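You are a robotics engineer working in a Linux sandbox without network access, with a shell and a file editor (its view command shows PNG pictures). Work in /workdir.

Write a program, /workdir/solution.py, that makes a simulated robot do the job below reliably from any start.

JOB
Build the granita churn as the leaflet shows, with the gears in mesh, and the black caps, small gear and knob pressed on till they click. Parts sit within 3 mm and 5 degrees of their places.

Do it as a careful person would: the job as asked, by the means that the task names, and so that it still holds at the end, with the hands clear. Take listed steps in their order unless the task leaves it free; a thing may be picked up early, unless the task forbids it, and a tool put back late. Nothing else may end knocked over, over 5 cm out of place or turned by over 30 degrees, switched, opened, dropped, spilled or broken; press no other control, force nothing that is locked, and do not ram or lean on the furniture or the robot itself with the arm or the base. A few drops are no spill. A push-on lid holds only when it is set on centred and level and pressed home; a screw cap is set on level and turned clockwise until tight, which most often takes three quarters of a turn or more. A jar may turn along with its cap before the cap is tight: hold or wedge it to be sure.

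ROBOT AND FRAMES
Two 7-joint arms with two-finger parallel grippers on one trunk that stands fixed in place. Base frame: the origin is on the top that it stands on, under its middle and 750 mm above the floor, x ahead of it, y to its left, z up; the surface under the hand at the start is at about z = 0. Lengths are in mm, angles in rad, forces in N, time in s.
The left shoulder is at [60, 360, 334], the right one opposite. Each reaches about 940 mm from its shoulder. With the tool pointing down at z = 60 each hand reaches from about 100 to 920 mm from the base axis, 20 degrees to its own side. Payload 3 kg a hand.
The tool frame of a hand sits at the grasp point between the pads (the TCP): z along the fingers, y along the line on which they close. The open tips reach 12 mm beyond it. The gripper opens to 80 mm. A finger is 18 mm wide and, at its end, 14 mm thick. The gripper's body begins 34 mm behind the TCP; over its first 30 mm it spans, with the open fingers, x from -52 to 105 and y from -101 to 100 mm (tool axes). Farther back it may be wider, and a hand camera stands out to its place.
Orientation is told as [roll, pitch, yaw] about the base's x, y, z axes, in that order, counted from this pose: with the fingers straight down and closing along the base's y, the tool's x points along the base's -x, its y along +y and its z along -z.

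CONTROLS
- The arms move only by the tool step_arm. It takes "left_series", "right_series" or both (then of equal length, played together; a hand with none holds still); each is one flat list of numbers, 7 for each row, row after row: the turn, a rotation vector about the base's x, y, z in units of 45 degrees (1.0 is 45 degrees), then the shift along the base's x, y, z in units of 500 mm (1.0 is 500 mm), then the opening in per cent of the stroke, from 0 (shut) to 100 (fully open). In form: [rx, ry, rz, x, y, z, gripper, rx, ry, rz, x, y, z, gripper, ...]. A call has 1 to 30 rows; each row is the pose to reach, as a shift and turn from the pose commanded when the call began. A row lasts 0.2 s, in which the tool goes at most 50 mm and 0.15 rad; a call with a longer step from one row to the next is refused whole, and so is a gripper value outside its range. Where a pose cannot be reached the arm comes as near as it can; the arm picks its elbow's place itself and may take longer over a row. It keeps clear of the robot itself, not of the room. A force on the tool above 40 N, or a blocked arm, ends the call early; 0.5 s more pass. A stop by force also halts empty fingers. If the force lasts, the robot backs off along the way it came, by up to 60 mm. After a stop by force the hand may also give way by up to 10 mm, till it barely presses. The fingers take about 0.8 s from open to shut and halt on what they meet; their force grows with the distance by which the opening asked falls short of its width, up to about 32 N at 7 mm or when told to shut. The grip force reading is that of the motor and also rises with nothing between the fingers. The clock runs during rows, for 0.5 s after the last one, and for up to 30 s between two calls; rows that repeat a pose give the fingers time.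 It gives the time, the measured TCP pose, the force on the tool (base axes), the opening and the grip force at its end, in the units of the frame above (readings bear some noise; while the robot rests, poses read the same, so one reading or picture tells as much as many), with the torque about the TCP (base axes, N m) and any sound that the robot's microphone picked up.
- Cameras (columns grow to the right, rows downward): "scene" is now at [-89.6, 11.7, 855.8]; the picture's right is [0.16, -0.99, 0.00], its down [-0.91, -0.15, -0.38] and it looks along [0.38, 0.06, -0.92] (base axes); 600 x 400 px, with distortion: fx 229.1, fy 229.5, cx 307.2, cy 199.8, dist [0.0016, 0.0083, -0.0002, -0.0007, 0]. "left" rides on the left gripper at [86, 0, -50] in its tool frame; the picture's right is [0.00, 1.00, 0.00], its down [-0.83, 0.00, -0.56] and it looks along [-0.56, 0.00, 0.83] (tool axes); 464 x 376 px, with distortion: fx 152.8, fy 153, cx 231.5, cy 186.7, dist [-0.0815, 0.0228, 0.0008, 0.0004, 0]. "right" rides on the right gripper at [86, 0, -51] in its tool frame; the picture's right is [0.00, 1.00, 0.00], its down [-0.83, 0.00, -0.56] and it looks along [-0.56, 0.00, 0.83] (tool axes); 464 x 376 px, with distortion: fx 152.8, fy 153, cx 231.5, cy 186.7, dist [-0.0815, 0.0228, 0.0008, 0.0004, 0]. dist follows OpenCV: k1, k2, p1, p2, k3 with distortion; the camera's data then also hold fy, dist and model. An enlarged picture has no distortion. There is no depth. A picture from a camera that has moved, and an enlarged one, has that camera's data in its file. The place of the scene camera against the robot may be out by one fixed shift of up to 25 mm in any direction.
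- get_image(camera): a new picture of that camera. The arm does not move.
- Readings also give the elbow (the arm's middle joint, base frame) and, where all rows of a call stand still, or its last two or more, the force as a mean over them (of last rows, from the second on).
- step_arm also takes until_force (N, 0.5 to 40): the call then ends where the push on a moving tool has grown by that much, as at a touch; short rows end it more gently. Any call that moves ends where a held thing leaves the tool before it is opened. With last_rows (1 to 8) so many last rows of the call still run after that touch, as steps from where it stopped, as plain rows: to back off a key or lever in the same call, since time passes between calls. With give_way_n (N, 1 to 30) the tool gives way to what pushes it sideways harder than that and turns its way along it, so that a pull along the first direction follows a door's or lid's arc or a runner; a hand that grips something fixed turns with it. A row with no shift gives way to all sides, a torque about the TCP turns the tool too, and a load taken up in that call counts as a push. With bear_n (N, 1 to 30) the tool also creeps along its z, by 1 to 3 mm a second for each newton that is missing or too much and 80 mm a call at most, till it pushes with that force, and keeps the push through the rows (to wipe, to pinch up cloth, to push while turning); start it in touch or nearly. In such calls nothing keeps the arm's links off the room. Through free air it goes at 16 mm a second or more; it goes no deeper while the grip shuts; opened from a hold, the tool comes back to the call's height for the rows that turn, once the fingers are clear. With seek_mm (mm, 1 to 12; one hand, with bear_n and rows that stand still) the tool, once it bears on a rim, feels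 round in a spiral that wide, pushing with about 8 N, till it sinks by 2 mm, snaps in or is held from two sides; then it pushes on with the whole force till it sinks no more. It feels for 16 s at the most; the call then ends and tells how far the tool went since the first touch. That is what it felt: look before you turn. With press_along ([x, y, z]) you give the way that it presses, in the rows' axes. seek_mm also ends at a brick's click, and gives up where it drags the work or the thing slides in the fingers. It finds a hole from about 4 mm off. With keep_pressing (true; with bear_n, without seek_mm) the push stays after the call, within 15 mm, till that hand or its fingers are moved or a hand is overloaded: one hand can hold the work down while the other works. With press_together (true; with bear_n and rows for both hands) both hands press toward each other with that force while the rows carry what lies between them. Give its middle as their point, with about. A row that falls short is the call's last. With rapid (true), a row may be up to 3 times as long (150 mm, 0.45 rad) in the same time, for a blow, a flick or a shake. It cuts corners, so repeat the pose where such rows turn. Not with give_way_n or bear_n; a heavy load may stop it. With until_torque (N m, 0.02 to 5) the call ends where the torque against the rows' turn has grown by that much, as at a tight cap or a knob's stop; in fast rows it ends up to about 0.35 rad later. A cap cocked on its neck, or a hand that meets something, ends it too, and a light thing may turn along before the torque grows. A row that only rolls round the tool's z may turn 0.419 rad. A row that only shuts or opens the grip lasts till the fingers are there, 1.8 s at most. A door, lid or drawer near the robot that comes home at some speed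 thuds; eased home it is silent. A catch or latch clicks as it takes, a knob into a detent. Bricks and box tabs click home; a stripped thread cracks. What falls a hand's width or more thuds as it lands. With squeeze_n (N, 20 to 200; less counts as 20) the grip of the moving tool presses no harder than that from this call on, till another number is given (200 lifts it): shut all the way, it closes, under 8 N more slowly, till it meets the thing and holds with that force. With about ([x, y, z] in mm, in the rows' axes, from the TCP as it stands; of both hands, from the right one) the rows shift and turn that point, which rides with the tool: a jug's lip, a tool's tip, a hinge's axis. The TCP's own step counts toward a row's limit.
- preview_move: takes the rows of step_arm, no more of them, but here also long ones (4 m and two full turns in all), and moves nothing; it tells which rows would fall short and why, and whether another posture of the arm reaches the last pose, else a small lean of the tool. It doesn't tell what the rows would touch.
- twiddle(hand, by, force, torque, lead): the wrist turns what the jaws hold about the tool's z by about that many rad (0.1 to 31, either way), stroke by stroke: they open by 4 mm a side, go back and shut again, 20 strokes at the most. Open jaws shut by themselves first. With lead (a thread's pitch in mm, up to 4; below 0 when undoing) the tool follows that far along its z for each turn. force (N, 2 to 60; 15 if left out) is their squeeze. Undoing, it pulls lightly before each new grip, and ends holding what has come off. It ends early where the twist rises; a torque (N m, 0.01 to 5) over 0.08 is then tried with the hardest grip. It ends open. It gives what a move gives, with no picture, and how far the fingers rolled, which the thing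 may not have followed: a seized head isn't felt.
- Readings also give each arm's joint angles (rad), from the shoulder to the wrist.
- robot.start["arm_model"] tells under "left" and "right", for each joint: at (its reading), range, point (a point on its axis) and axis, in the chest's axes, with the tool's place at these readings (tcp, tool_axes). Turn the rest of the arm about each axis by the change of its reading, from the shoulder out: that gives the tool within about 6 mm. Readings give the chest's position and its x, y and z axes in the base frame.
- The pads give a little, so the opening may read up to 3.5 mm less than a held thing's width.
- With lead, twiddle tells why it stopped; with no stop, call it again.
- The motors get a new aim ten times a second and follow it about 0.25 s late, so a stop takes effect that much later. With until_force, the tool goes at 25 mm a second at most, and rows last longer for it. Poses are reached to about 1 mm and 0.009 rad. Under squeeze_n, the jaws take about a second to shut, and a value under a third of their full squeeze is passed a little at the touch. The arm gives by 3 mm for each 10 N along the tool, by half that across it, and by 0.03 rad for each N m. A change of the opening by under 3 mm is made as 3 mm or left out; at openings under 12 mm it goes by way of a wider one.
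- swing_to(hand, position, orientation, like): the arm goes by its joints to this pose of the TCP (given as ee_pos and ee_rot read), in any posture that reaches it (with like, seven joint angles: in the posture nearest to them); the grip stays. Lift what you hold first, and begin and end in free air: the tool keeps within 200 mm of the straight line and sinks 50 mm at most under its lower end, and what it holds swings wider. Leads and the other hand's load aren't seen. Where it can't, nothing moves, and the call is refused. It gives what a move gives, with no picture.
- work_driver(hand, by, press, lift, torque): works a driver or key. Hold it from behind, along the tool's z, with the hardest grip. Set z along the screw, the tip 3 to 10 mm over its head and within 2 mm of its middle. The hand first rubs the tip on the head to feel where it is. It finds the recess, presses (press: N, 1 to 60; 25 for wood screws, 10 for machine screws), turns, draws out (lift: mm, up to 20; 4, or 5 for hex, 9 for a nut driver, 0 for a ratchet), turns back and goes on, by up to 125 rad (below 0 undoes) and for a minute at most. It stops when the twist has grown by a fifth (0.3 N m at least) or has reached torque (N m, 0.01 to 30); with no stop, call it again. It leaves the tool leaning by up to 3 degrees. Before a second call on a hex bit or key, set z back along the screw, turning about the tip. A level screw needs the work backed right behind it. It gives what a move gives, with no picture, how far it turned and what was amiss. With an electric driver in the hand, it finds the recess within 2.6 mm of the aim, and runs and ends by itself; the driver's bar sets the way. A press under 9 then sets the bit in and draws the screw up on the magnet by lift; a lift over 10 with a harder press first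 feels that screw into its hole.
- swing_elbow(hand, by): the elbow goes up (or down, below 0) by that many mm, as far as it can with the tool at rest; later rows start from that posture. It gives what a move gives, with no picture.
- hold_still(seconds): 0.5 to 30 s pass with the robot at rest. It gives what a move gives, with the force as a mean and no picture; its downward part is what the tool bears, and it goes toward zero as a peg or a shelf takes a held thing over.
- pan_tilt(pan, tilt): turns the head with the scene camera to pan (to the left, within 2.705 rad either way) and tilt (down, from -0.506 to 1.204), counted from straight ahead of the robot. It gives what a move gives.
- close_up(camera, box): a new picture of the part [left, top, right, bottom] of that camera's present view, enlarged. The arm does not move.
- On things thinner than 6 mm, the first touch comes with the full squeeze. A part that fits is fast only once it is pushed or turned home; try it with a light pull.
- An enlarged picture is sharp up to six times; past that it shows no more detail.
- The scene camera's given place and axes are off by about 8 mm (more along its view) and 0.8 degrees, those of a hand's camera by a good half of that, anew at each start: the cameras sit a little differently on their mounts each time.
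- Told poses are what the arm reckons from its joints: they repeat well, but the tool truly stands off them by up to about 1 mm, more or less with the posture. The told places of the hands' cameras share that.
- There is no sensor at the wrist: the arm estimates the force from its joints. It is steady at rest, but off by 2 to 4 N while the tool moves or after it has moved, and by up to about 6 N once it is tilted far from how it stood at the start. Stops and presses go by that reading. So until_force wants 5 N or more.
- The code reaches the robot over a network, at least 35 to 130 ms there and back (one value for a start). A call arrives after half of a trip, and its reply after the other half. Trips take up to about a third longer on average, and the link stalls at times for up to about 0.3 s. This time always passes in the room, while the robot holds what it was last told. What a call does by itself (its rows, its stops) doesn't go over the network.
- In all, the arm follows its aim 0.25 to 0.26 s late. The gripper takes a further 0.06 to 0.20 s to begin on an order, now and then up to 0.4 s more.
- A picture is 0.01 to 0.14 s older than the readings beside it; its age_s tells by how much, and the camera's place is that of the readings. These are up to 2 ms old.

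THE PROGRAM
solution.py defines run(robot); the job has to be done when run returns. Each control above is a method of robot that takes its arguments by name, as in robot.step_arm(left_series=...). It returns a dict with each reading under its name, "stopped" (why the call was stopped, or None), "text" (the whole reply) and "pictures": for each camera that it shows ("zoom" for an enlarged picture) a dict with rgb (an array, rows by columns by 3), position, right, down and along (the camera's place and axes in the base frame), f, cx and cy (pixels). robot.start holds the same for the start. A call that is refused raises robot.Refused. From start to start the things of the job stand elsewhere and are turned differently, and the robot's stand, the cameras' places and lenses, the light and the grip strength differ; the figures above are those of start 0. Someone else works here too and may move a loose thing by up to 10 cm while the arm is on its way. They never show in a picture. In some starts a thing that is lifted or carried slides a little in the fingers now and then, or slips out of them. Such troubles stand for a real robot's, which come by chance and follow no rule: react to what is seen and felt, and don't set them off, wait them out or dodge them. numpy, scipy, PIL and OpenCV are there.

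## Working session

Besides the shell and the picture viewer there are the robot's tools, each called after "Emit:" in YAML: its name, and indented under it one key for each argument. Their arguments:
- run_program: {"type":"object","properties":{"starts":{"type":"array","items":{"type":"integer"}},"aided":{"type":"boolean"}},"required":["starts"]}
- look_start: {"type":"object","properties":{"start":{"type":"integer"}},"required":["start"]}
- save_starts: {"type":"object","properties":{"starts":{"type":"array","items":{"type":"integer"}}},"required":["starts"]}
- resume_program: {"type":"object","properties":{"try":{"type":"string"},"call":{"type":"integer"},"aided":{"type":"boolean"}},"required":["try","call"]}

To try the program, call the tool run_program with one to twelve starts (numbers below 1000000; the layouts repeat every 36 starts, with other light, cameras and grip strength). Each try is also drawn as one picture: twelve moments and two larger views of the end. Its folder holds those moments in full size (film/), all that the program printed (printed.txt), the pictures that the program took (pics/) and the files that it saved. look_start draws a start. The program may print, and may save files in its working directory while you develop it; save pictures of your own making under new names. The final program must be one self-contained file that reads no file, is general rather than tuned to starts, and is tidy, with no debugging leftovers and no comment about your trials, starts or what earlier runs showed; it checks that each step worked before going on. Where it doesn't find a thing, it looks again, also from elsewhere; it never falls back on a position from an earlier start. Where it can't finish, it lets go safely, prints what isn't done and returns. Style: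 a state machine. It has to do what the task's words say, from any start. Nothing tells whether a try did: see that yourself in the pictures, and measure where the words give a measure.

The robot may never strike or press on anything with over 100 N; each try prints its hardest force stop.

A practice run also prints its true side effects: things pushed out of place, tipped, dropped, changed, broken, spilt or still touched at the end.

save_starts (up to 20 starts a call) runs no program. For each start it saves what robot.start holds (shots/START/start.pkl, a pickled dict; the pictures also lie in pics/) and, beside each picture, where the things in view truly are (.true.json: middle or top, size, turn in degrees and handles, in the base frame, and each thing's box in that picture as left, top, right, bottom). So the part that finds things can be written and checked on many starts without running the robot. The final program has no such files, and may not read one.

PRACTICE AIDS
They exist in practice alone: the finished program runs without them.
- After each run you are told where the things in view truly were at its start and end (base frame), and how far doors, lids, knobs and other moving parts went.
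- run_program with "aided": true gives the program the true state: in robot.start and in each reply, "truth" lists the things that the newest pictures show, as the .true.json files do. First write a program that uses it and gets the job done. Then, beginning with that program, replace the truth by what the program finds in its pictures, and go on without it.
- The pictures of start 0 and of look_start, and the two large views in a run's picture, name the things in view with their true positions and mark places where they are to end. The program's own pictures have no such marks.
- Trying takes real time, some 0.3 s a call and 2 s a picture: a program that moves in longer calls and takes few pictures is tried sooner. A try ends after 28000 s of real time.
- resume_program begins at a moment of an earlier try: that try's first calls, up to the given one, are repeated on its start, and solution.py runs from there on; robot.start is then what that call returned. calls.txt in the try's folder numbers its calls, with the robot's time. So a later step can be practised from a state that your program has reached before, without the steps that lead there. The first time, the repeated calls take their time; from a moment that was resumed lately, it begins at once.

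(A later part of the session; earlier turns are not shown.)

```bash
cd /workdir && ls && cat solution.py && wc -l src/*.py dev/*.py
```

```text
dev
pics
runs
shots
solution.py
src
start0
import sys,time; sys.path.insert(0,'/workdir/dev')
from lib import *
def run(robot):
    H={n:Hand(robot,n) for n in('left','right')};shots=[]
    def room(h):
        o=H['left' if h.name=='right' else 'right']
        return Room(np.zeros((0,3)),700,np.vstack([MAST_BALLS,o.arm.column,o.arm.balls(o.joints)]))
    def go(h,pose):
        r=room(h);b=r.best_posture(h.arm,[pose])
        if b is None: print('no posture',h.name,origin(pose));return False
        try: h.travel(b[1],r)
        except Trouble as e: print(e,origin(pose));return False
        return True
    def park(h): go(h,tool_at(200,-h.arm.side*820,450,-h.arm.side*1.2))
    def keep(tag,h,pic): shots.append(dict(pic,tag=tag,cam=h.name,state={k:v for k,v in h.reading.items() if k not in('pictures','text','arm_model')}))
    truth={}
    def note(r):
        for t in r.get('truth',[]): truth[(t['name'],tuple(t['centre']))]=t
    note(robot.start)
    for name,ys in (('right',range(-880,1,110)),('left',range(110,661,110))):
        h=H[name]
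        if name=='right': park(H['left'])
        for y in ys:
            for x in ((240,270,300) if y//110%2==0 else (420,)):
                if go(h,tool_at(x,y,400)):
                    r=robot.close_up(camera=name,box=[100,0,364,214]);keep('survey',h,r['pictures']['zoom']);note(r)
                    r=robot.get_image(camera=name);keep('wide',h,r['pictures'][name]);note(r);break
        park(h)
    r=robot.get_image(camera='scene');keep('scene',h,r['pictures']['scene']);note(r)
    r=robot.close_up(camera='scene',box=[150,80,450,280]);keep('scene',h,r['pictures']['zoom']);note(r)
    print('clock',h.reading['clock'])
    pickle.dump(shots,open('shots.pkl','wb'));pickle.dump(list(truth.values()),open('truth.pkl','wb'))
    st=[t for t in truth.values() if t['name']=='churn stand'][0];P=np.array(st['centre'])
    for name in('right','left'):
        h=H[name];az=np.arctan2(*(P-h.arm.shoulder)[1::-1])
        for turn_,z,back,lean in ((-1.4,250,-10,0),(0,270,60,-0.35),(0,290,-140,0.35),(1.2,250,-10,0),(2.7,250,-10,0)):
            yaw=az+h.arm.side*turn_
            if go(h,tool_at(P[0]-back*np.cos(yaw),P[1]-back*np.sin(yaw),z,yaw,lean)):
                v=h.look_at(P+[[85,0,0],[-85,0,0],[0,85,0],[0,-85,0],[0,0,80]],25)
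                shots.append(dict(rgb=v.rgb,f=v.f,cx=v.centre[0],cy=v.centre[1],position=origin(v.told),right=v.told[:3,0],down=v.told[:3,1],along=v.told[:3,2],tag='stand',cam=name,state={k:v for k,v in h.reading.items() if k not in('pictures','text','arm_model')}))
        park(h)
    pickle.dump(shots,open('shots.pkl','wb'))
   95 src/a_geom.py
  136 src/b_shape.py
  152 src/c_parts.py
  185 src/d_fit.py
  170 src/e_arm.py
  136 src/f_hand.py
   53 dev/k0.py
   16 dev/lay.py
   71 dev/lib.py
   14 dev/m2.py
    6 dev/m3.py
   55 dev/m_parts.py
   38 dev/m_stand.py
   14 dev/mont.py
   12 dev/show.py
   24 dev/t_fk.py
   52 dev/x0.py
 1229 total
```

```bash
cd /workdir && cat src/a_geom.py src/b_shape.py src/c_parts.py
```

```text
"""Builds the granita churn of the leaflet with a two-armed robot.

The program is a state machine (class Churn, at the end of the file). It rests on
  - shapes of the parts and of the hand, which serve both for seeing and for keeping clear,
  - an edge fitter that finds a shape's pose in calibrated pictures,
  - a survey that maps the bench and proposes where each part lies,
  - an arm model that chooses postures and ways between them.
Lengths are in mm, angles in rad; a pose is a 4 x 4 matrix.
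"""
import functools
import itertools

import cv2
import numpy as np
from scipy import ndimage
from scipy.optimize import least_squares
from scipy.spatial import ConvexHull, cKDTree
from scipy.spatial.transform import Rotation

# ---------------------------------------------------------------- poses

PI = np.pi
X, Y, Z = np.eye(3)
POINTING_DOWN = np.diag([-1.0, 1.0, -1.0, 1.0])


def shift(x=0.0, y=0.0, z=0.0):
    pose = np.eye(4)
    pose[:3, 3] = x, y, z
    return pose


def turn(rotvec):
    pose = np.eye(4)
    pose[:3, :3] = cv2.Rodrigues(np.asarray(rotvec, float))[0]
    return pose


def standing(x, y, z=0.0, yaw=0.0):
    return shift(x, y, z) @ turn(Z * yaw)


def inverse(pose):
    back = np.eye(4)
    back[:3, :3] = pose[:3, :3].T
    back[:3, 3] = -pose[:3, :3].T @ pose[:3, 3]
    return back


def carry(pose, points):
    return np.asarray(points, float) @ pose[:3, :3].T + pose[:3, 3]


def origin(pose):
    return pose[:3, 3].copy()


def yaw_of(pose):
    return np.arctan2(pose[1, 0], pose[0, 0])


def tilt_of(pose):
    return np.arccos(np.clip(pose[2, 2], -1, 1))


def wrap(angle, period=2 * PI):
    return (angle + period / 2) % period - period / 2


def norm(vectors):
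    return np.linalg.norm(vectors, axis=-1)


def unit(vectors):
    return vectors / np.maximum(norm(vectors), 1e-9)[..., None]


def rotvec_between(start, end):
    """The turn, about the base's axes, that takes one pose's axes to the other's."""
    return Rotation.from_matrix(end[:3, :3] @ start[:3, :3].T).as_rotvec()


def nudged(pose, step):
    """The pose shifted by step[:3] and turned by step[3:], both in its own axes."""
    return pose @ shift(*step[:3]) @ turn(step[3:])


def raised(pose, height):
    return shift(z=height) @ pose


def circle(count, phase=0.0):
    angles = phase + np.arange(count) * 2 * PI / count
    return np.stack([np.cos(angles), np.sin(angles), np.zeros(count)], 1)


# ---------------------------------------------------------------- shapes

class Shape:
    """A rigid thing: rods and rings give its edges in a picture, convex solids give its bulk.

    `tint` is the way in which its colour differs from what lies around it (see View.tones);
    it holds for the solids that are added before bare() is called.
    """

    def __init__(self, tint=None):
        self.rods, self.rings, self.solids = [], [], []
        self.tint, self.tinted = tint, np.inf

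    def bare(self):
        self.tinted = len(self.solids)

    def rod(self, a, b, radius_a=0.0, radius_b=None):
        """A cone's two outlines; with no radius, a crease."""
        self.rods.append((np.array(a, float), np.array(b, float), radius_a,
                          radius_a if radius_b is None else radius_b))

    def path(self, corners):
        for a, b in zip(corners, corners[1:]):
            self.rod(a, b)

    def ring(self, centre, radius):
        self.rings.append((np.array(centre, float), radius))

    def block(self, low, high, pose=np.eye(4)):
        normals = np.vstack([np.eye(3), -np.eye(3)]) @ pose[:3, :3].T
        offsets = np.r_[np.maximum(low, high), -np.minimum(low, high)]
        self.solids.append((normals, offsets + normals @ origin(pose)))

    def hull(self, corners):
        planes = np.unique(ConvexHull(corners).equations.round(5), axis=0)
        self.solids.append((planes[:, :3], -planes[:, 3]))

    def rounded_block(self, low, high, radius):
        """A block with rounded edges, and its outline."""
        low, high = np.minimum(low, high) + radius, np.maximum(low, high) - radius
        corners = np.array(list(itertools.product(*zip(low, high))))
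        for a, b in itertools.combinations(corners, 2):
            if np.count_nonzero(a != b) == 1:
                self.rod(a, b, radius)
        normals = unit(np.array([n for n in itertools.product((-1.0, 0, 1), repeat=3) if any(n)]))
        self.solids.append((normals, (normals @ corners.T).max(1) + 0.92 * radius))

    def cone(self, x, y, radius_a, z_a, radius_b, z_b):
        around = circle(20)
        normals = np.vstack([unit(around * (z_b - z_a) + Z * (radius_a - radius_b)), Z, -Z])
        rim = np.array([x, y, z_a]) + around * radius_a * 0.987
        self.solids.append((normals, np.r_[(normals[:-2] * rim).sum(1), z_b, -z_a]))

    def turned(self, profile, x=0.0, y=0.0, plain=()):
        """A body of revolution from (radius, z) pairs, bottom first; `plain` pairs show no crease."""
        for index, (radius, z) in enumerate(profile):
            if index not in plain:
                self.ring((x, y, z), radius)
        for (radius_a, z_a), (radius_b, z_b) in zip(profile, profile[1:]):
            if z_b > z_a:
                self.rod((x, y, z_a), (x, y, z_b), radius_a, radius_b)
                self.cone(x, y, radius_a, z_a, radius_b, z_b)

    def edges(self, eye, spacing):
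        """Points on the edges as seen from `eye`, hidden or not, and the edges' directions."""
        points, directions = [np.zeros((0, 3))], [np.zeros((0, 3))]
        for a, b, radius_a, radius_b in self.rods:
            length = np.linalg.norm(b - a)
            lines = [(a, b)] if radius_a == radius_b == 0 else outlines(a, b, radius_a, radius_b, eye)
            count = max(1, round(length / spacing))
            for start, end in lines:
                points.append(start + np.outer((np.arange(count) + 0.5) / count, end - start))
                directions.append(np.tile(unit(end - start), (count, 1)))
        for centre, radius in self.rings:
            around = circle(max(8, round(2 * PI * radius / spacing)), 0.1)
            points.append(centre + radius * around)
            directions.append(np.cross(Z, around))
        return np.vstack(points), np.vstack(directions)

    def hits(self, points, eye, margin):
        """For each solid, grown by `margin`: the share of the way from `eye` to each point at which it is met."""
        rays, shares = points - eye, []
        for normals, offsets in self.solids:
            speed = normals @ rays.T
            when = (offsets + margin - normals @ eye)[:, None] / np.where(np.abs(speed) < 1e-9, 1e-9, speed)
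            enter = np.where(speed < 0, when, 0).max(0)
            shares.append(np.where(enter < np.where(speed >= 0, when, np.inf).min(0), enter, np.inf))
        return np.array(shares).reshape(len(self.solids), len(points))

    def hides(self, points, eye, margin=-0.15):
        return (self.hits(points, eye, margin) < 1).any(0)

    def shows_tint(self, points, eye):
        """Whether the line of sight through each point first meets a tinted solid."""
        shares = self.hits(points, eye, 0.0)
        return np.isfinite(shares.min(0)) & (shares.argmin(0) < self.tinted)

    def skin(self):
        """Points all over the shape's surface, a few millimetres apart."""
        eyes = 1e4 * np.vstack([np.eye(3), -np.eye(3)]) + 1.0
        outline = np.vstack([self.edges(eye, 3.0)[0] for eye in eyes[:2]])
        low, high = outline.min(0), outline.max(0)
        points = [outline]
        for axis, eye in zip(itertools.cycle(range(3)), eyes):
            spans = [[low[i]] if i == axis else np.arange(low[i] + 1, high[i], 5.0) for i in range(3)]
            grid = np.stack(np.meshgrid(*spans), -1).reshape(-1, 3)
            share = self.hits(grid, eye, 0.0).min(0)
            met = np.isfinite(share)
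            points.append(eye + (grid[met] - eye) * share[met, None])
        return thinned(np.vstack(points), 3.0)

    def distance(self, points):
        """A lower bound of each point's distance from the shape; below 0 inside it."""
        return np.min([(points @ normals.T - offsets).max(-1) for normals, offsets in self.solids], 0)


def thinned(points, cell):
    return points[np.unique(np.round(points / cell).astype(int), axis=0, return_index=True)[1]]


def outlines(a, b, radius_a, radius_b, eye):
    """The two lines along which a cone is seen edge-on."""
    length = np.linalg.norm(b - a)
    axis = (b - a) / length
    height = (eye - a) @ axis
    across = eye - a - height * axis
    cosine = (radius_a + (radius_b - radius_a) * height / length) / max(np.linalg.norm(across), 1e-9)
    if abs(cosine) >= 1:
        return []
    across = unit(across)
    sideways = np.cross(axis, across) * np.sqrt(1 - cosine ** 2)
    return [(a + radius_a * out, b + radius_b * out)
            for out in (across * cosine + sideways, across * cosine - sideways)]


# ---------------------------------------------------------------- the kit and the hand
# Each part's frame has its origin in the middle of its foot, with z up as it is built in.

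TEAL, BLUE, BLACK = (0, -1, -0.2), (0, -0.5, -1), (-1, 0, 0)
YELLOW, ORANGE, RED = (0.3, 0, 1), (0, 1, 0.3), (0, 1, 0)
QUARTERS = [turn(Z * k * PI / 2) for k in range(4)]

POST_X, AXLE_X, CRANK_RADIUS = 85.0, 36.9, 15.8
FLOOR_Z, SLOT_Y, BRIDGE_Z, BRIDGE_THICKNESS, GEAR_THICKNESS = 6.0, 56.2, 140.5, 9.0, 12.0
CRANK_TO_TOOTH = np.radians(1.8)


def stand_shape():
    """The posts lie along x; the yellow badge faces -y."""
    shape = Shape(TEAL)
    for pose in QUARTERS:
        for rim in ([(74, -68, 85), (74, 68, 85)], [(66.9, -67, 85), (66.9, 67, 85)]):
            shape.path(carry(pose, rim))
        shape.rod(*carry(pose, [(70, 70, 2), (70, 70, 83)]), 4.0)
        shape.block((66.9, -72, 0), (74, 72, 85), pose)
    shape.block((-67, -67, 0), (67, 67, FLOOR_Z))
    for side in (1, -1):
        shape.rounded_block((side * 72, -11.7, 46), (side * 95.3, 11.7, 83.4), 2.0)
    shape.bare()
    for pose in QUARTERS:
        shape.block((34, 34, 0), (66.9, 66.9, 84), pose)
    for side in (1, -1):
        shape.turned([(6.5, 84), (6.5, BRIDGE_Z), (4, BRIDGE_Z), (4, 161), (2.8, 163)], side * POST_X, plain=(0, 3))
    return shape


def pack_shape():
    shape = Shape(BLUE)
    shape.rounded_block((-33.05, -10.05, 0), (33.05, 10.05, 94.1), 3.0)
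    return shape


def can_shape():
    shape = Shape()
    for z, radius in ((0, 42), (105, 42), (105, 39.9)):
        shape.ring((0, 0, z), radius)
    shape.rod((0, 0, 0), (0, 0, 105), 42)
    shape.cone(0, 0, 42, 0, 42, 3)
    for angle in np.arange(18) * PI / 9:
        shape.block((39.9, -7.2, 0), (41.3, 7.2, 105), turn(Z * angle))
    return shape


def paddle_shape():
    shape = Shape()
    shape.turned([(5, 77.7), (5, 134.6), (4, 134.6), (4, 147.2), (2.8, 149)], plain=(0, 3))
    shape.cone(0, 0, 5, 0, 5, 77.7)
    for pose in QUARTERS:
        shape.block((0, -1.5, 0), (37.3, 1.5, 77.7), pose)
        for y in (1.5, -1.5):
            shape.path(carry(pose, [(6, y, 77.7), (37.3, y, 77.7), (37.3, y, 4)]))
            shape.path(carry(pose, [(6, y, 0), (34, y, 0)]))
    return shape


def lid_shape():
    shape = Shape()
    shape.turned([(44, 7), (44, 10.3), (14, 10.3), (14, 27)])
    shape.ring((0, 0, 27), 5.6)
    shape.ring((0, 0, 0), 37)
    shape.cone(0, 0, 37, 0, 39.3, 7)
    return shape


def bridge_shape():
    """The axle of the large gear stands on +x."""
    shape, top = Shape(TEAL), BRIDGE_THICKNESS
    shape.rounded_block((-99.2, -15.05, 0), (99.2, 15.05, top - 0.2), 0.0)
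    shape.bare()
    for x, radius in ((0, 5.8), (POST_X, 4.5), (-POST_X, 4.5)):
        shape.ring((x, 0, top - 0.2), radius)
    shape.turned([(8.05, top - 0.2), (8.05, top + 0.9), (4, top + 0.9), (4, 23.5), (2.8, 25.3)], AXLE_X, plain=(0, 3))
    return shape


def cap_shape():
    shape = Shape(BLACK)
    shape.turned([(10, 0), (10, 16), (8, 18)])
    return shape


def add_teeth(shape, count, root, tip, half, phase=0.0):
    for angle in phase + np.arange(count) * 2 * PI / count:
        pose, top = turn(Z * angle), GEAR_THICKNESS - 0.9
        shape.path(carry(pose, [(tip, 0, 0.9), (tip, 0, top)]))
        for side in (1, -1):
            shape.path(carry(pose, [(root + 0.5, side * half, top), (tip, side * 0.3, top)]))
        flank = [(root - 1, half), (root + 0.5, half), (tip, 0.3)]
        shape.hull(carry(pose, [(x, side * y, z) for x, y in flank for side in (1, -1) for z in (0.9, top)]))


def small_gear_shape():
    """A tooth points along x."""
    shape = Shape(ORANGE)
    shape.turned([(9.65, 0), (9.65, GEAR_THICKNESS)], plain=(0, 1))
    shape.turned([(8.5, GEAR_THICKNESS), (8.5, 20.5), (7, 22)], plain=(0,))
    add_teeth(shape, 12, 9.65, 13.7, 1.4)
    return shape


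def large_gear_shape():
    """The crank pin stands on +x."""
    shape = Shape(YELLOW)
    shape.turned([(21.65, 0), (21.65, GEAR_THICKNESS)], plain=(0,))
    shape.ring((0, 0, GEAR_THICKNESS), 4.4)
    add_teeth(shape, 24, 21.65, 25.7, 1.1, CRANK_TO_TOOTH)
    shape.bare()
    shape.turned([(3, GEAR_THICKNESS), (3, 24), (2, 25.6)], CRANK_RADIUS, plain=(1,))
    return shape


def knob_shape():
    """The bore is in the narrow end, at the origin."""
    shape = Shape(RED)
    shape.turned([(8.5, 0), (8.4, 14.5), (9.5, 28.5), (6.2, 33)], plain=(1, 2))
    return shape


@functools.cache
def hand_shape(gap):
    """The gripper with its camera, in the tool's frame."""
    shape = Shape()
    for side in (1, -1):
        for sections in ([(9, 0, 14.5, 11.7), (9.5, 0, 17, -7)],
                         [(9.5, 8, 17, -7), (10.5, 10, 26, -25), (10.5, 10, 26.5, -36)]):
            shape.hull([(x, side * (gap / 2 + y), z) for half, inner, outer, z in sections
                        for x in (half, -half) for y in (inner, outer)])
    body = [(14, 92, -34.5), (19, 101, -50), (20, 104, -101), (32, 35, -101)]
    shape.hull([(a * x, b * y, z) for x, y, z in body for a in (1, -1) for b in (1, -1)])
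    shape.block((-52, -17, -88), (-20, 17, -44))
    for half, section in ((16, [(92, -47), (109, -72), (90, -86), (73, -61)]),
                          (12, [(25, -102), (25, -88), (82, -66), (85, -80)])):
        shape.hull([(x, y, z) for x, z in section for y in (half, -half)])
    shape.cone(0, 0, 48, -240, 46, -101)
    return shape


@functools.cache
def hand_corners(gap):
    """The points of the gripper that can come nearest to the bench."""
    corners = [(x, side * (gap / 2 + y), 11.7) for x in (9, -9) for y in (0, 14.5) for side in (1, -1)]
    corners += [(x, y, z) for x, half, z in ((14, 92, -34.5), (-14, 92, -34.5), (19, 101, -50), (-19, 101, -50),
                                             (-52, 17, -44), (-52, 17, -88), (92, 16, -47), (109, 16, -72))
                for y in (half, -half)]
    return np.vstack([corners, circle(12) * 47 - Z * 101])
```

```bash
cd /workdir && cat src/d_fit.py src/e_arm.py
```

```text
# ---------------------------------------------------------------- pictures and the edge fitter

def camera_pose(picture):
    pose = np.eye(4)
    axes = np.stack([picture['right'], picture['down'], picture['along']], 1)
    pose[:3, :3] = Rotation.from_matrix(axes).as_matrix()
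    pose[:3, 3] = picture['position']
    return pose


def sample(image, pixels):
    """The image's values at (column, row) positions of any array shape."""
    flat = np.asarray(pixels, np.float32).reshape(-1, 2)
    padded = np.zeros((-(-len(flat) // 512) * 512, 2), np.float32)
    padded[:len(flat)] = flat
    values = cv2.remap(image, padded.reshape(-1, 512, 2), None, cv2.INTER_LINEAR,
                       borderMode=cv2.BORDER_REPLICATE)
    return values.reshape((-1,) + image.shape[2:])[:len(flat)].reshape(np.shape(pixels)[:-1] + image.shape[2:])


class View:
    """A picture without distortion, with its camera's pose and the (shape, pose) pairs in its way."""

    def __init__(self, picture, pose, blockers=()):
        self.rgb, self.f = np.ascontiguousarray(picture['rgb']), picture['f']
        self.centre = np.array([picture['cx'], picture['cy']], float)
        self.pose, self.blockers = pose, list(blockers)
        self.size = np.array(self.rgb.shape[1::-1])
        if picture.get('dist') is not None:
            given = np.array([[self.f, 0, self.centre[0]], [0, picture['fy'], self.centre[1]], [0, 0, 1]])
            self.rgb = cv2.undistort(self.rgb, given, np.asarray(picture['dist'], float), None, self.matrix())
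        red, green, blue = np.moveaxis(np.log(self.rgb.astype(np.float32) + 20), 2, 0)
        self.tones = np.dstack([(red + green + blue) / 3, 1.2 * (red - green), 0.6 * (red + green) - 1.2 * blue])
        self.blurs = {}

    def matrix(self):
        return np.array([[self.f, 0, self.centre[0]], [0, self.f, self.centre[1]], [0, 0, 1]])

    def project(self, points):
        local = (np.asarray(points, float) - self.pose[:3, 3]) @ self.pose[:3, :3]
        return self.centre + self.f * local[..., :2] / np.maximum(local[..., 2:], 1.0)

    def contains(self, pixels, border=3):
        return ((pixels >= border) & (pixels <= self.size - 1 - border)).all(-1)

    def rays(self, pixels):
        flat = (np.asarray(pixels, float) - self.centre) / self.f
        return np.concatenate([flat, np.ones_like(flat[..., :1])], -1) @ self.pose[:3, :3].T

    def on_level(self, pixels, z):
        """Where the pixels' rays meet the level z."""
        rays = self.rays(pixels)
        return origin(self.pose) + rays * (z - self.pose[2, 3]) / np.minimum(rays[..., 2:], -1e-3)

    def pixel_size(self, point):
        return max((point - origin(self.pose)) @ self.pose[:3, 2], 20.0) / self.f

    def blurred(self, sigma):
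        sigma = round(sigma, 1)
        if sigma not in self.blurs:
            self.blurs[sigma] = cv2.GaussianBlur(self.tones, (0, 0), sigma)
        return self.blurs[sigma]

    def shows(self, points, margin=1.5):
        """Which points (base frame) lie in the picture with no blocker before them."""
        shown = self.contains(self.project(points))
        for shape, pose in self.blockers:
            back = inverse(pose)
            shown[shown] = ~shape.hides(carry(back, points[shown]), carry(back, origin(self.pose)), margin)
        return shown


def edge_normals(shape, pose, view, points, directions):
    """The edges' normals in the picture, and the change of tone to be expected along each."""
    pixels = view.project(carry(pose, points))
    normals = unit(view.project(carry(pose, points + 0.1 * directions)) - pixels)[:, ::-1] * (1, -1)
    if shape.tint is None:
        return normals, np.zeros((len(points), 3))
    back, step = inverse(pose), np.clip(0.7 / view.pixel_size(origin(pose)), 1, 4) * normals
    sides = carry(back, origin(view.pose) + view.rays(np.vstack([pixels + step, pixels - step])))
    ahead, behind = shape.shows_tint(sides, carry(back, origin(view.pose))).reshape(2, -1).astype(float)
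    return normals, np.outer(ahead - behind, unit(np.array(shape.tint, float)))


def visible_edges(shape, pose, view, spacing=5.0):
    """The shape's edge points (own frame) that the view should show, with what edge_normals() tells."""
    eye = carry(inverse(pose), origin(view.pose))
    points, directions = shape.edges(eye, spacing * view.pixel_size(origin(pose)))
    keep = view.shows(carry(pose, points))
    keep[keep] = ~shape.hides(points[keep], eye)
    if not keep.any():
        return points[keep], np.zeros((0, 2)), np.zeros((0, 3))
    return (points[keep], *edge_normals(shape, pose, view, points[keep], directions[keep]))


def edge_strength(change, expected):
    """0 to 1: how much a change of tone looks like an edge; one of the wrong sense counts little."""
    size = norm(change)
    sense = (change * expected).sum(-1) / np.maximum(size, 1e-6)
    return size / (size + 0.05) * np.clip(0.8 + 2 * sense, 0.1, 1)


def nearest_edges(view, pixels, normals, expected, reach):
    """For each pixel, the offset along its normal to the likeliest edge, and that edge's strength."""
    blur = max(0.7, reach / 6)
    offsets = np.arange(-reach - blur, reach + 1.2 * blur, blur / 2)
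    lines = pixels[:, None] + offsets[:, None] * normals[:, None]
    along = normals[:, None, ::-1] * (1, -1)
    profile = np.mean([sample(view.blurred(blur), lines + side * along) for side in (-1.5, 0, 1.5)], 0)
    change = profile[:, 2:] - profile[:, :-2]
    slope = norm(change)
    before, here, after = slope[:, :-2], slope[:, 1:-1], slope[:, 2:]
    places = offsets[2:-2] + blur / 4 * (after - before) / np.maximum(2 * here - before - after, 1e-9)
    peaks = (here > before) & (here >= after) & (here > 0.01)
    strength = peaks * edge_strength(change[:, 1:-1], expected[:, None])
    best = (strength * np.exp(-np.minimum((1.5 * places / reach) ** 2, 20))).argmax(1)
    rows = np.arange(len(pixels))
    return places[rows, best] * (strength[rows, best] > 0), strength[rows, best]


def best_step(shape, pose, views, steps, blur):
    """The pose after the one of `steps` (as for nudged) that lays its edges best on the views'."""
    steps = np.asarray(steps, float)
    turns = Rotation.from_rotvec(steps[:, 3:]).as_matrix()
    score = np.zeros(len(steps))
    for view in views:
        points, normals, expected = visible_edges(shape, pose, view, 4.0)
        every = slice(None, None, len(points) // 160 + 1)
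        points, normals, expected = points[every], normals[every], expected[every]
        if len(points):
            pixels = view.project(carry(pose, points @ turns.transpose(0, 2, 1) + steps[:, None, :3]))
            image = view.blurred(blur)
            change = sample(image, pixels + normals * blur / 2) - sample(image, pixels - normals * blur / 2)
            score += (edge_strength(change, expected) * view.contains(pixels)).mean(1)
    return nudged(pose, steps[score.argmax()])


def search(shape, pose, views, span, pitch=3.0):
    """Tries all poses within `span` (as for nudged) of the given one, about `pitch` pixels apart."""
    size = np.mean([view.pixel_size(origin(pose)) for view in views])
    extent = norm(shape.edges(Z * 1e3, 10.0)[0][:, :2]).max()
    scale = np.r_[np.ones(3), np.full(3, extent)] / size
    while np.prod(2 * np.ceil(span * scale / pitch) + 1) > 4000:
        pitch *= 1.15
    axes = [np.linspace(-out, out, 2 * int(np.ceil(out * each / pitch)) + 1) for out, each in zip(span, scale)]
    pose = best_step(shape, pose, views, list(itertools.product(*axes)), 0.6 * pitch)
    return search(shape, pose, views, (np.asarray(span) > 0) * pitch / scale) if pitch > 4.5 else pose


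def fit(shape, pose, views, freedom, reaches=(8, 5, 3, 2, 2)):
    """Refines a pose on the views' edges; `freedom` is how far it may be out, as for nudged().

    Returns the pose and the share of the shape's edges that the pictures bear out.
    """
    freedom = np.asarray(freedom, float)
    free = np.flatnonzero(freedom)
    total, support = np.zeros(6), 0.0
    for reach in reaches:
        rows, misses, weights = [], [], []
        for view in views:
            points, normals, expected = visible_edges(shape, pose, view)
            if len(points):
                pixels = view.project(carry(pose, points))
                offsets, strength = nearest_edges(view, pixels, normals, expected, reach)
                slopes = [((view.project(carry(nudged(pose, np.eye(6)[axis] * 1e-4), points)) - pixels)
                           * normals).sum(1) / 1e-4 for axis in free]
                rows.append(np.stack(slopes, 1))
                misses.append(offsets)
                weights.append(strength)
        if sum(map(len, misses)) < 12:
            return pose, 0.0
        rows, misses, weights = np.vstack(rows), np.concatenate(misses), np.concatenate(weights)
        prior = 4.0 / freedom[free] ** 2
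        step = np.zeros(len(free))
        for width in reach * np.array([0.6, 0.4, 0.3, 0.25, 0.25]):
            trust = weights / (1 + ((misses - rows @ step) / width) ** 2) ** 2
            step = np.linalg.solve(rows.T * trust @ rows + np.diag(prior),
                                   rows.T * trust @ misses - prior * total[free])
        support = np.mean((weights > 0.2) & (np.abs(misses - rows @ step) < 1.2))
        change = np.zeros(6)
        change[free] = step
        pose, total = nudged(pose, change), total + change
    return pose, float(support)


# ---------------------------------------------------------------- the arms' geometry

UPPER_ARM, FOREARM, WRIST = np.array([82.5, 0, 316]), np.array([-82.5, 0, 384]), np.array([-88.0, 0, 207])
MAST_BALLS = np.array([(0, 0, 20, 60)] + [(-0.1 * z, 0, z, 55) for z in range(60, 1000, 60)], float)
# Balls (x, y, z, radius) around each link of the right arm, in that link's frame.
LINK_BALLS = [np.array(balls, float) for balls in (
    [(0, 0, 110, 62), (0, 0, 190, 62), (30, 0, 265, 62), (82.5, 50, 316, 62), (82.5, -50, 316, 62)],
    [(-70, 0, 60, 62), (-82.5, 0, 130, 60), (-82.5, 0, 195, 58)],
    [(0, 55, -130, 45), (0, 75, -65, 42), (0, 60, 0, 60)],
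    [(0, 0, 0, 56), (-88, 0, -35, 50), (-88, 0, 20, 50), (-88, 0, 75, 48)],
    [(0, y, -68, 40) for y in (-70, -25, 25, 70)] + [(90, 0, -68, 26), (-40, 0, -65, 28),
                                                     (0, 45, -12, 26), (0, -45, -12, 26), (0, 0, -10, 24)])]
UPPER_BALLS, HAND_BALLS = len(LINK_BALLS[0]), len(LINK_BALLS[-1])


def about_z(angles):
    cos, sin, zero = np.cos(angles), np.sin(angles), np.zeros_like(angles)
    return np.stack([cos, -sin, zero, sin, cos, zero, zero, zero, zero + 1], -1).reshape(zero.shape + (3, 3))


def about_y(angles):
    cos, sin, zero = np.cos(angles), np.sin(angles), np.zeros_like(angles)
    return np.stack([cos, zero, sin, zero, zero + 1, zero, -sin, zero, cos], -1).reshape(zero.shape + (3, 3))


def ball_gaps(balls, others):
    """The least gap between each set of `balls` and the `others`."""
    apart = norm(balls[..., None, :3] - others[:, :3]) - balls[..., None, 3] - others[:, 3]
    return apart.min((-2, -1))


class Arm:
    """Kinematics of one arm; the left one is the mirror image of the right."""

    def __init__(self, model, chest):
        self.side = np.sign(model['axis'][0][2])
        self.signs = np.where(np.arange(7) % 2, 1.0, self.side)
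        self.shoulder = np.add(model['point'][0], chest)
        self.limits = np.array(model['range'])
        x, y, top = self.shoulder
        self.column = np.array([(x, y, z, 66) for z in np.arange(40, top - 30, 50)]
                               + [(x, y, top, 90), (x - 80, y, 45, 85)])

    def links(self, joints):
        """The (origin, axes) of the upper arm, elbow, forearm, wrist and tool."""
        q = np.moveaxis(np.asarray(joints, float) * self.signs, -1, 0)
        upper = about_z(q[0]) @ about_y(q[1]) @ about_z(q[2])
        lower = upper @ about_y(q[3])
        fore = lower @ about_z(q[4])
        hand = fore @ about_y(q[5])
        elbow = self.shoulder + upper @ UPPER_ARM
        wrist = elbow + lower @ FOREARM
        return [(self.shoulder + 0 * elbow, upper), (elbow, lower), (wrist, fore), (wrist, hand),
                (wrist + hand @ WRIST, hand @ about_z(q[6]))]

    def tool(self, joints):
        pose = np.eye(4)
        pose[:3, 3], pose[:3, :3] = self.links(joints)[-1]
        return pose

    def balls(self, joints, load=np.zeros((0, 4))):
        """Balls around the moving links, and around the `load` (tool frame), for each posture."""
        sets = []
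        mirrored = [balls * (1, self.side, 1, 1) for balls in LINK_BALLS]
        for (place, axes), balls in zip(self.links(joints), mirrored[:-1] + [np.vstack([load, mirrored[-1]])]):
            centres = place[..., None, :] + balls[:, :3] @ np.swapaxes(axes, -1, -2)
            sets.append(np.concatenate([centres, np.broadcast_to(balls[:, 3:], centres.shape[:-1] + (1,))], -1))
        return np.concatenate(sets, -2)

    def postures(self, pose, count=90):
        """All ways to reach a pose: four branches for each of `count` last-joint angles; NaN where none."""
        last = np.linspace(*self.limits[6], count + 2)[1:-1] * self.side
        hand = pose[:3, :3] @ about_z(-last)
        wrist = origin(pose) - self.shoulder - hand @ WRIST
        in_hand = np.einsum('nji,nj->ni', hand, wrist)
        a, b = norm(UPPER_ARM), norm(FOREARM)
        branches = []
        with np.errstate(invalid='ignore'):
            bend = (np.arccos(((wrist ** 2).sum(1) - a * a - b * b) / (2 * a * b))
                    + np.arctan2(UPPER_ARM[0], UPPER_ARM[2]) - np.arctan2(FOREARM[0], FOREARM[2]))
            in_lower = about_y(-bend) @ UPPER_ARM + FOREARM
            spread = np.arccos(in_lower[:, 2] / np.hypot(in_hand[:, 0], in_hand[:, 2]))
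            for flip in (1, -1):
                nod = wrap(flip * spread - np.arctan2(in_hand[:, 0], in_hand[:, 2]) - 1.3) + 1.3
                in_fore = np.einsum('nij,nj->ni', about_y(nod), in_hand)
                twist = wrap(np.arctan2(0 * bend, in_lower[:, 0]) - np.arctan2(in_fore[:, 1], in_fore[:, 0]))
                upper = hand @ about_y(-nod) @ about_z(-twist) @ about_y(-bend)
                for lean in (1, -1):
                    branches.append(np.stack([np.arctan2(lean * upper[:, 1, 2], lean * upper[:, 0, 2]),
                                              lean * np.arccos(np.clip(upper[:, 2, 2], -1, 1)),
                                              np.arctan2(lean * upper[:, 2, 1], -lean * upper[:, 2, 0]),
                                              bend, twist, nod, last], 1))
        return np.vstack(branches) * self.signs

    def slack(self, joints):
        """How far each joint is from its stops; a stretched elbow counts as at a stop."""
        low = np.where(np.arange(7) == 3, 0.62, self.limits[:, 0])
        return np.minimum(joints - low, self.limits[:, 1] - joints)


class Room:
    """What an arm has to keep clear of: points on things, the bench, the wall and the rest of the robot."""

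    def __init__(self, points, wall, robot_balls):
        self.points = np.vstack([points, [(0, 0, -1e4)]])
        self.tree, self.wall, self.robot_balls = cKDTree(self.points), wall, robot_balls

    def around_hand(self, pose, gap):
        """The room left around the gripper; the fingertips may come close to the bench."""
        corners = carry(pose, hand_corners(gap))
        room = min(30.0, corners[:8, 2].min() + 12, corners[8:, 2].min(), self.wall - corners[:, 0].max())
        if corners[:8, 2].min() < 1:
            return -1.0
        near = self.tree.query_ball_point(carry(pose, Z * -55), 150)
        if near and room > 0:
            local = carry(inverse(pose), self.points[near])
            local = local[(np.abs(local[:, 0] - 28) < 110) & (local[:, 2] < 42)]
            room = min(room, hand_shape(gap).distance(local).min(initial=30.0))
        return room

    def around_arm(self, arm, joints, load=np.zeros((0, 4)), with_hand=True):
        """The room left around the arm in each posture."""
        balls = arm.balls(joints, load)
        tested = balls if with_hand else balls[..., :-HAND_BALLS - len(load), :]
        things = self.tree.query(tested[..., :3], distance_upper_bound=200)[0]
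        room = np.minimum(np.minimum(things, tested[..., 2]), self.wall - tested[..., 0]) - tested[..., 3]
        return np.min([room.min(-1), ball_gaps(balls, self.robot_balls),
                       ball_gaps(balls[..., UPPER_BALLS + 1:, :], arm.column) + 8], 0)

    def best_posture(self, arm, poses):
        """The cost of the best way to pass through `poses`, and its posture at the first; None if there is none."""
        joints = np.stack([arm.postures(pose) for pose in poses], 1)
        with np.errstate(invalid='ignore'):
            joints = joints[(arm.slack(joints) > 0.03).all((1, 2))]
        smooth = np.abs(np.diff(joints[..., 3:], axis=1)).max((1, 2), initial=0) < 0.8
        joints = joints[smooth]
        cost = (joints ** 2 @ (0.04, 0, 0.4, 0, 0.15, 0, 0)).mean(1)
        cost += 6 * np.maximum(0.25 - arm.slack(joints), 0).sum(2).max(1)
        order = cost.argsort()[:40]
        if not len(order):
            return None
        room = self.around_arm(arm, joints[order], with_hand=False).min(1)
        cost = np.where(room > 12, cost[order] + np.maximum(60 - room, 0) / 25, np.inf)
        return (cost.min(), joints[order[cost.argmin()], 0]) if np.isfinite(cost.min()) else None

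    def routes(self, arm, start, goal, load):
        """Yields clear ways between two postures as lists of postures, the shorter ones first."""
        ends = self.around_arm(arm, np.array([start, goal]), load)

        def clear(way):
            joints = np.vstack([np.linspace(a, b, 2 + int(np.abs(b - a).max() / 0.04)) for a, b in zip(way, way[1:])])
            needed = np.min([np.full(len(joints), 30.0)] + [room - 4 + 40 * np.abs(joints - end)[:, :6].max(1)
                                                            for end, room in zip((start, goal), ends)], 0)
            return (self.around_arm(arm, joints, load) > needed).all()

        def lifted(joints, amount):
            change = amount * np.array([0, -0.5, 0, 0, 0, 0.5, 0]) + (amount > 0.6) * np.array([0, 0, 0, -0.3, 0, 0.3, 0])
            return np.clip(joints + change, arm.limits[:, 0] + 0.1, arm.limits[:, 1] - 0.1)

        ways = [[start, goal]]
        for amount in (0.3, 0.6, 1.0):
            ways.append([start, lifted((start + goal) / 2, amount), goal])
            ways.append([start, lifted(start, amount), lifted(goal, amount), goal])
        for first, lean, bend in itertools.product(np.arange(-1.6, 1.7, 0.4), (-0.5, 0.0), (1.7, 2.2)):
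            via = np.array([first, lean, 0, bend, 0, PI - lean - bend, (start[6] + goal[6]) / 2])
            ways += [[start, via, goal], [start, lifted(start, 0.5), via, lifted(goal, 0.5), goal]]
        ways.sort(key=lambda way: norm(np.diff(way, axis=0)[:, :6]).sum())
        return (way[1:] for way in ways if clear(way))
```

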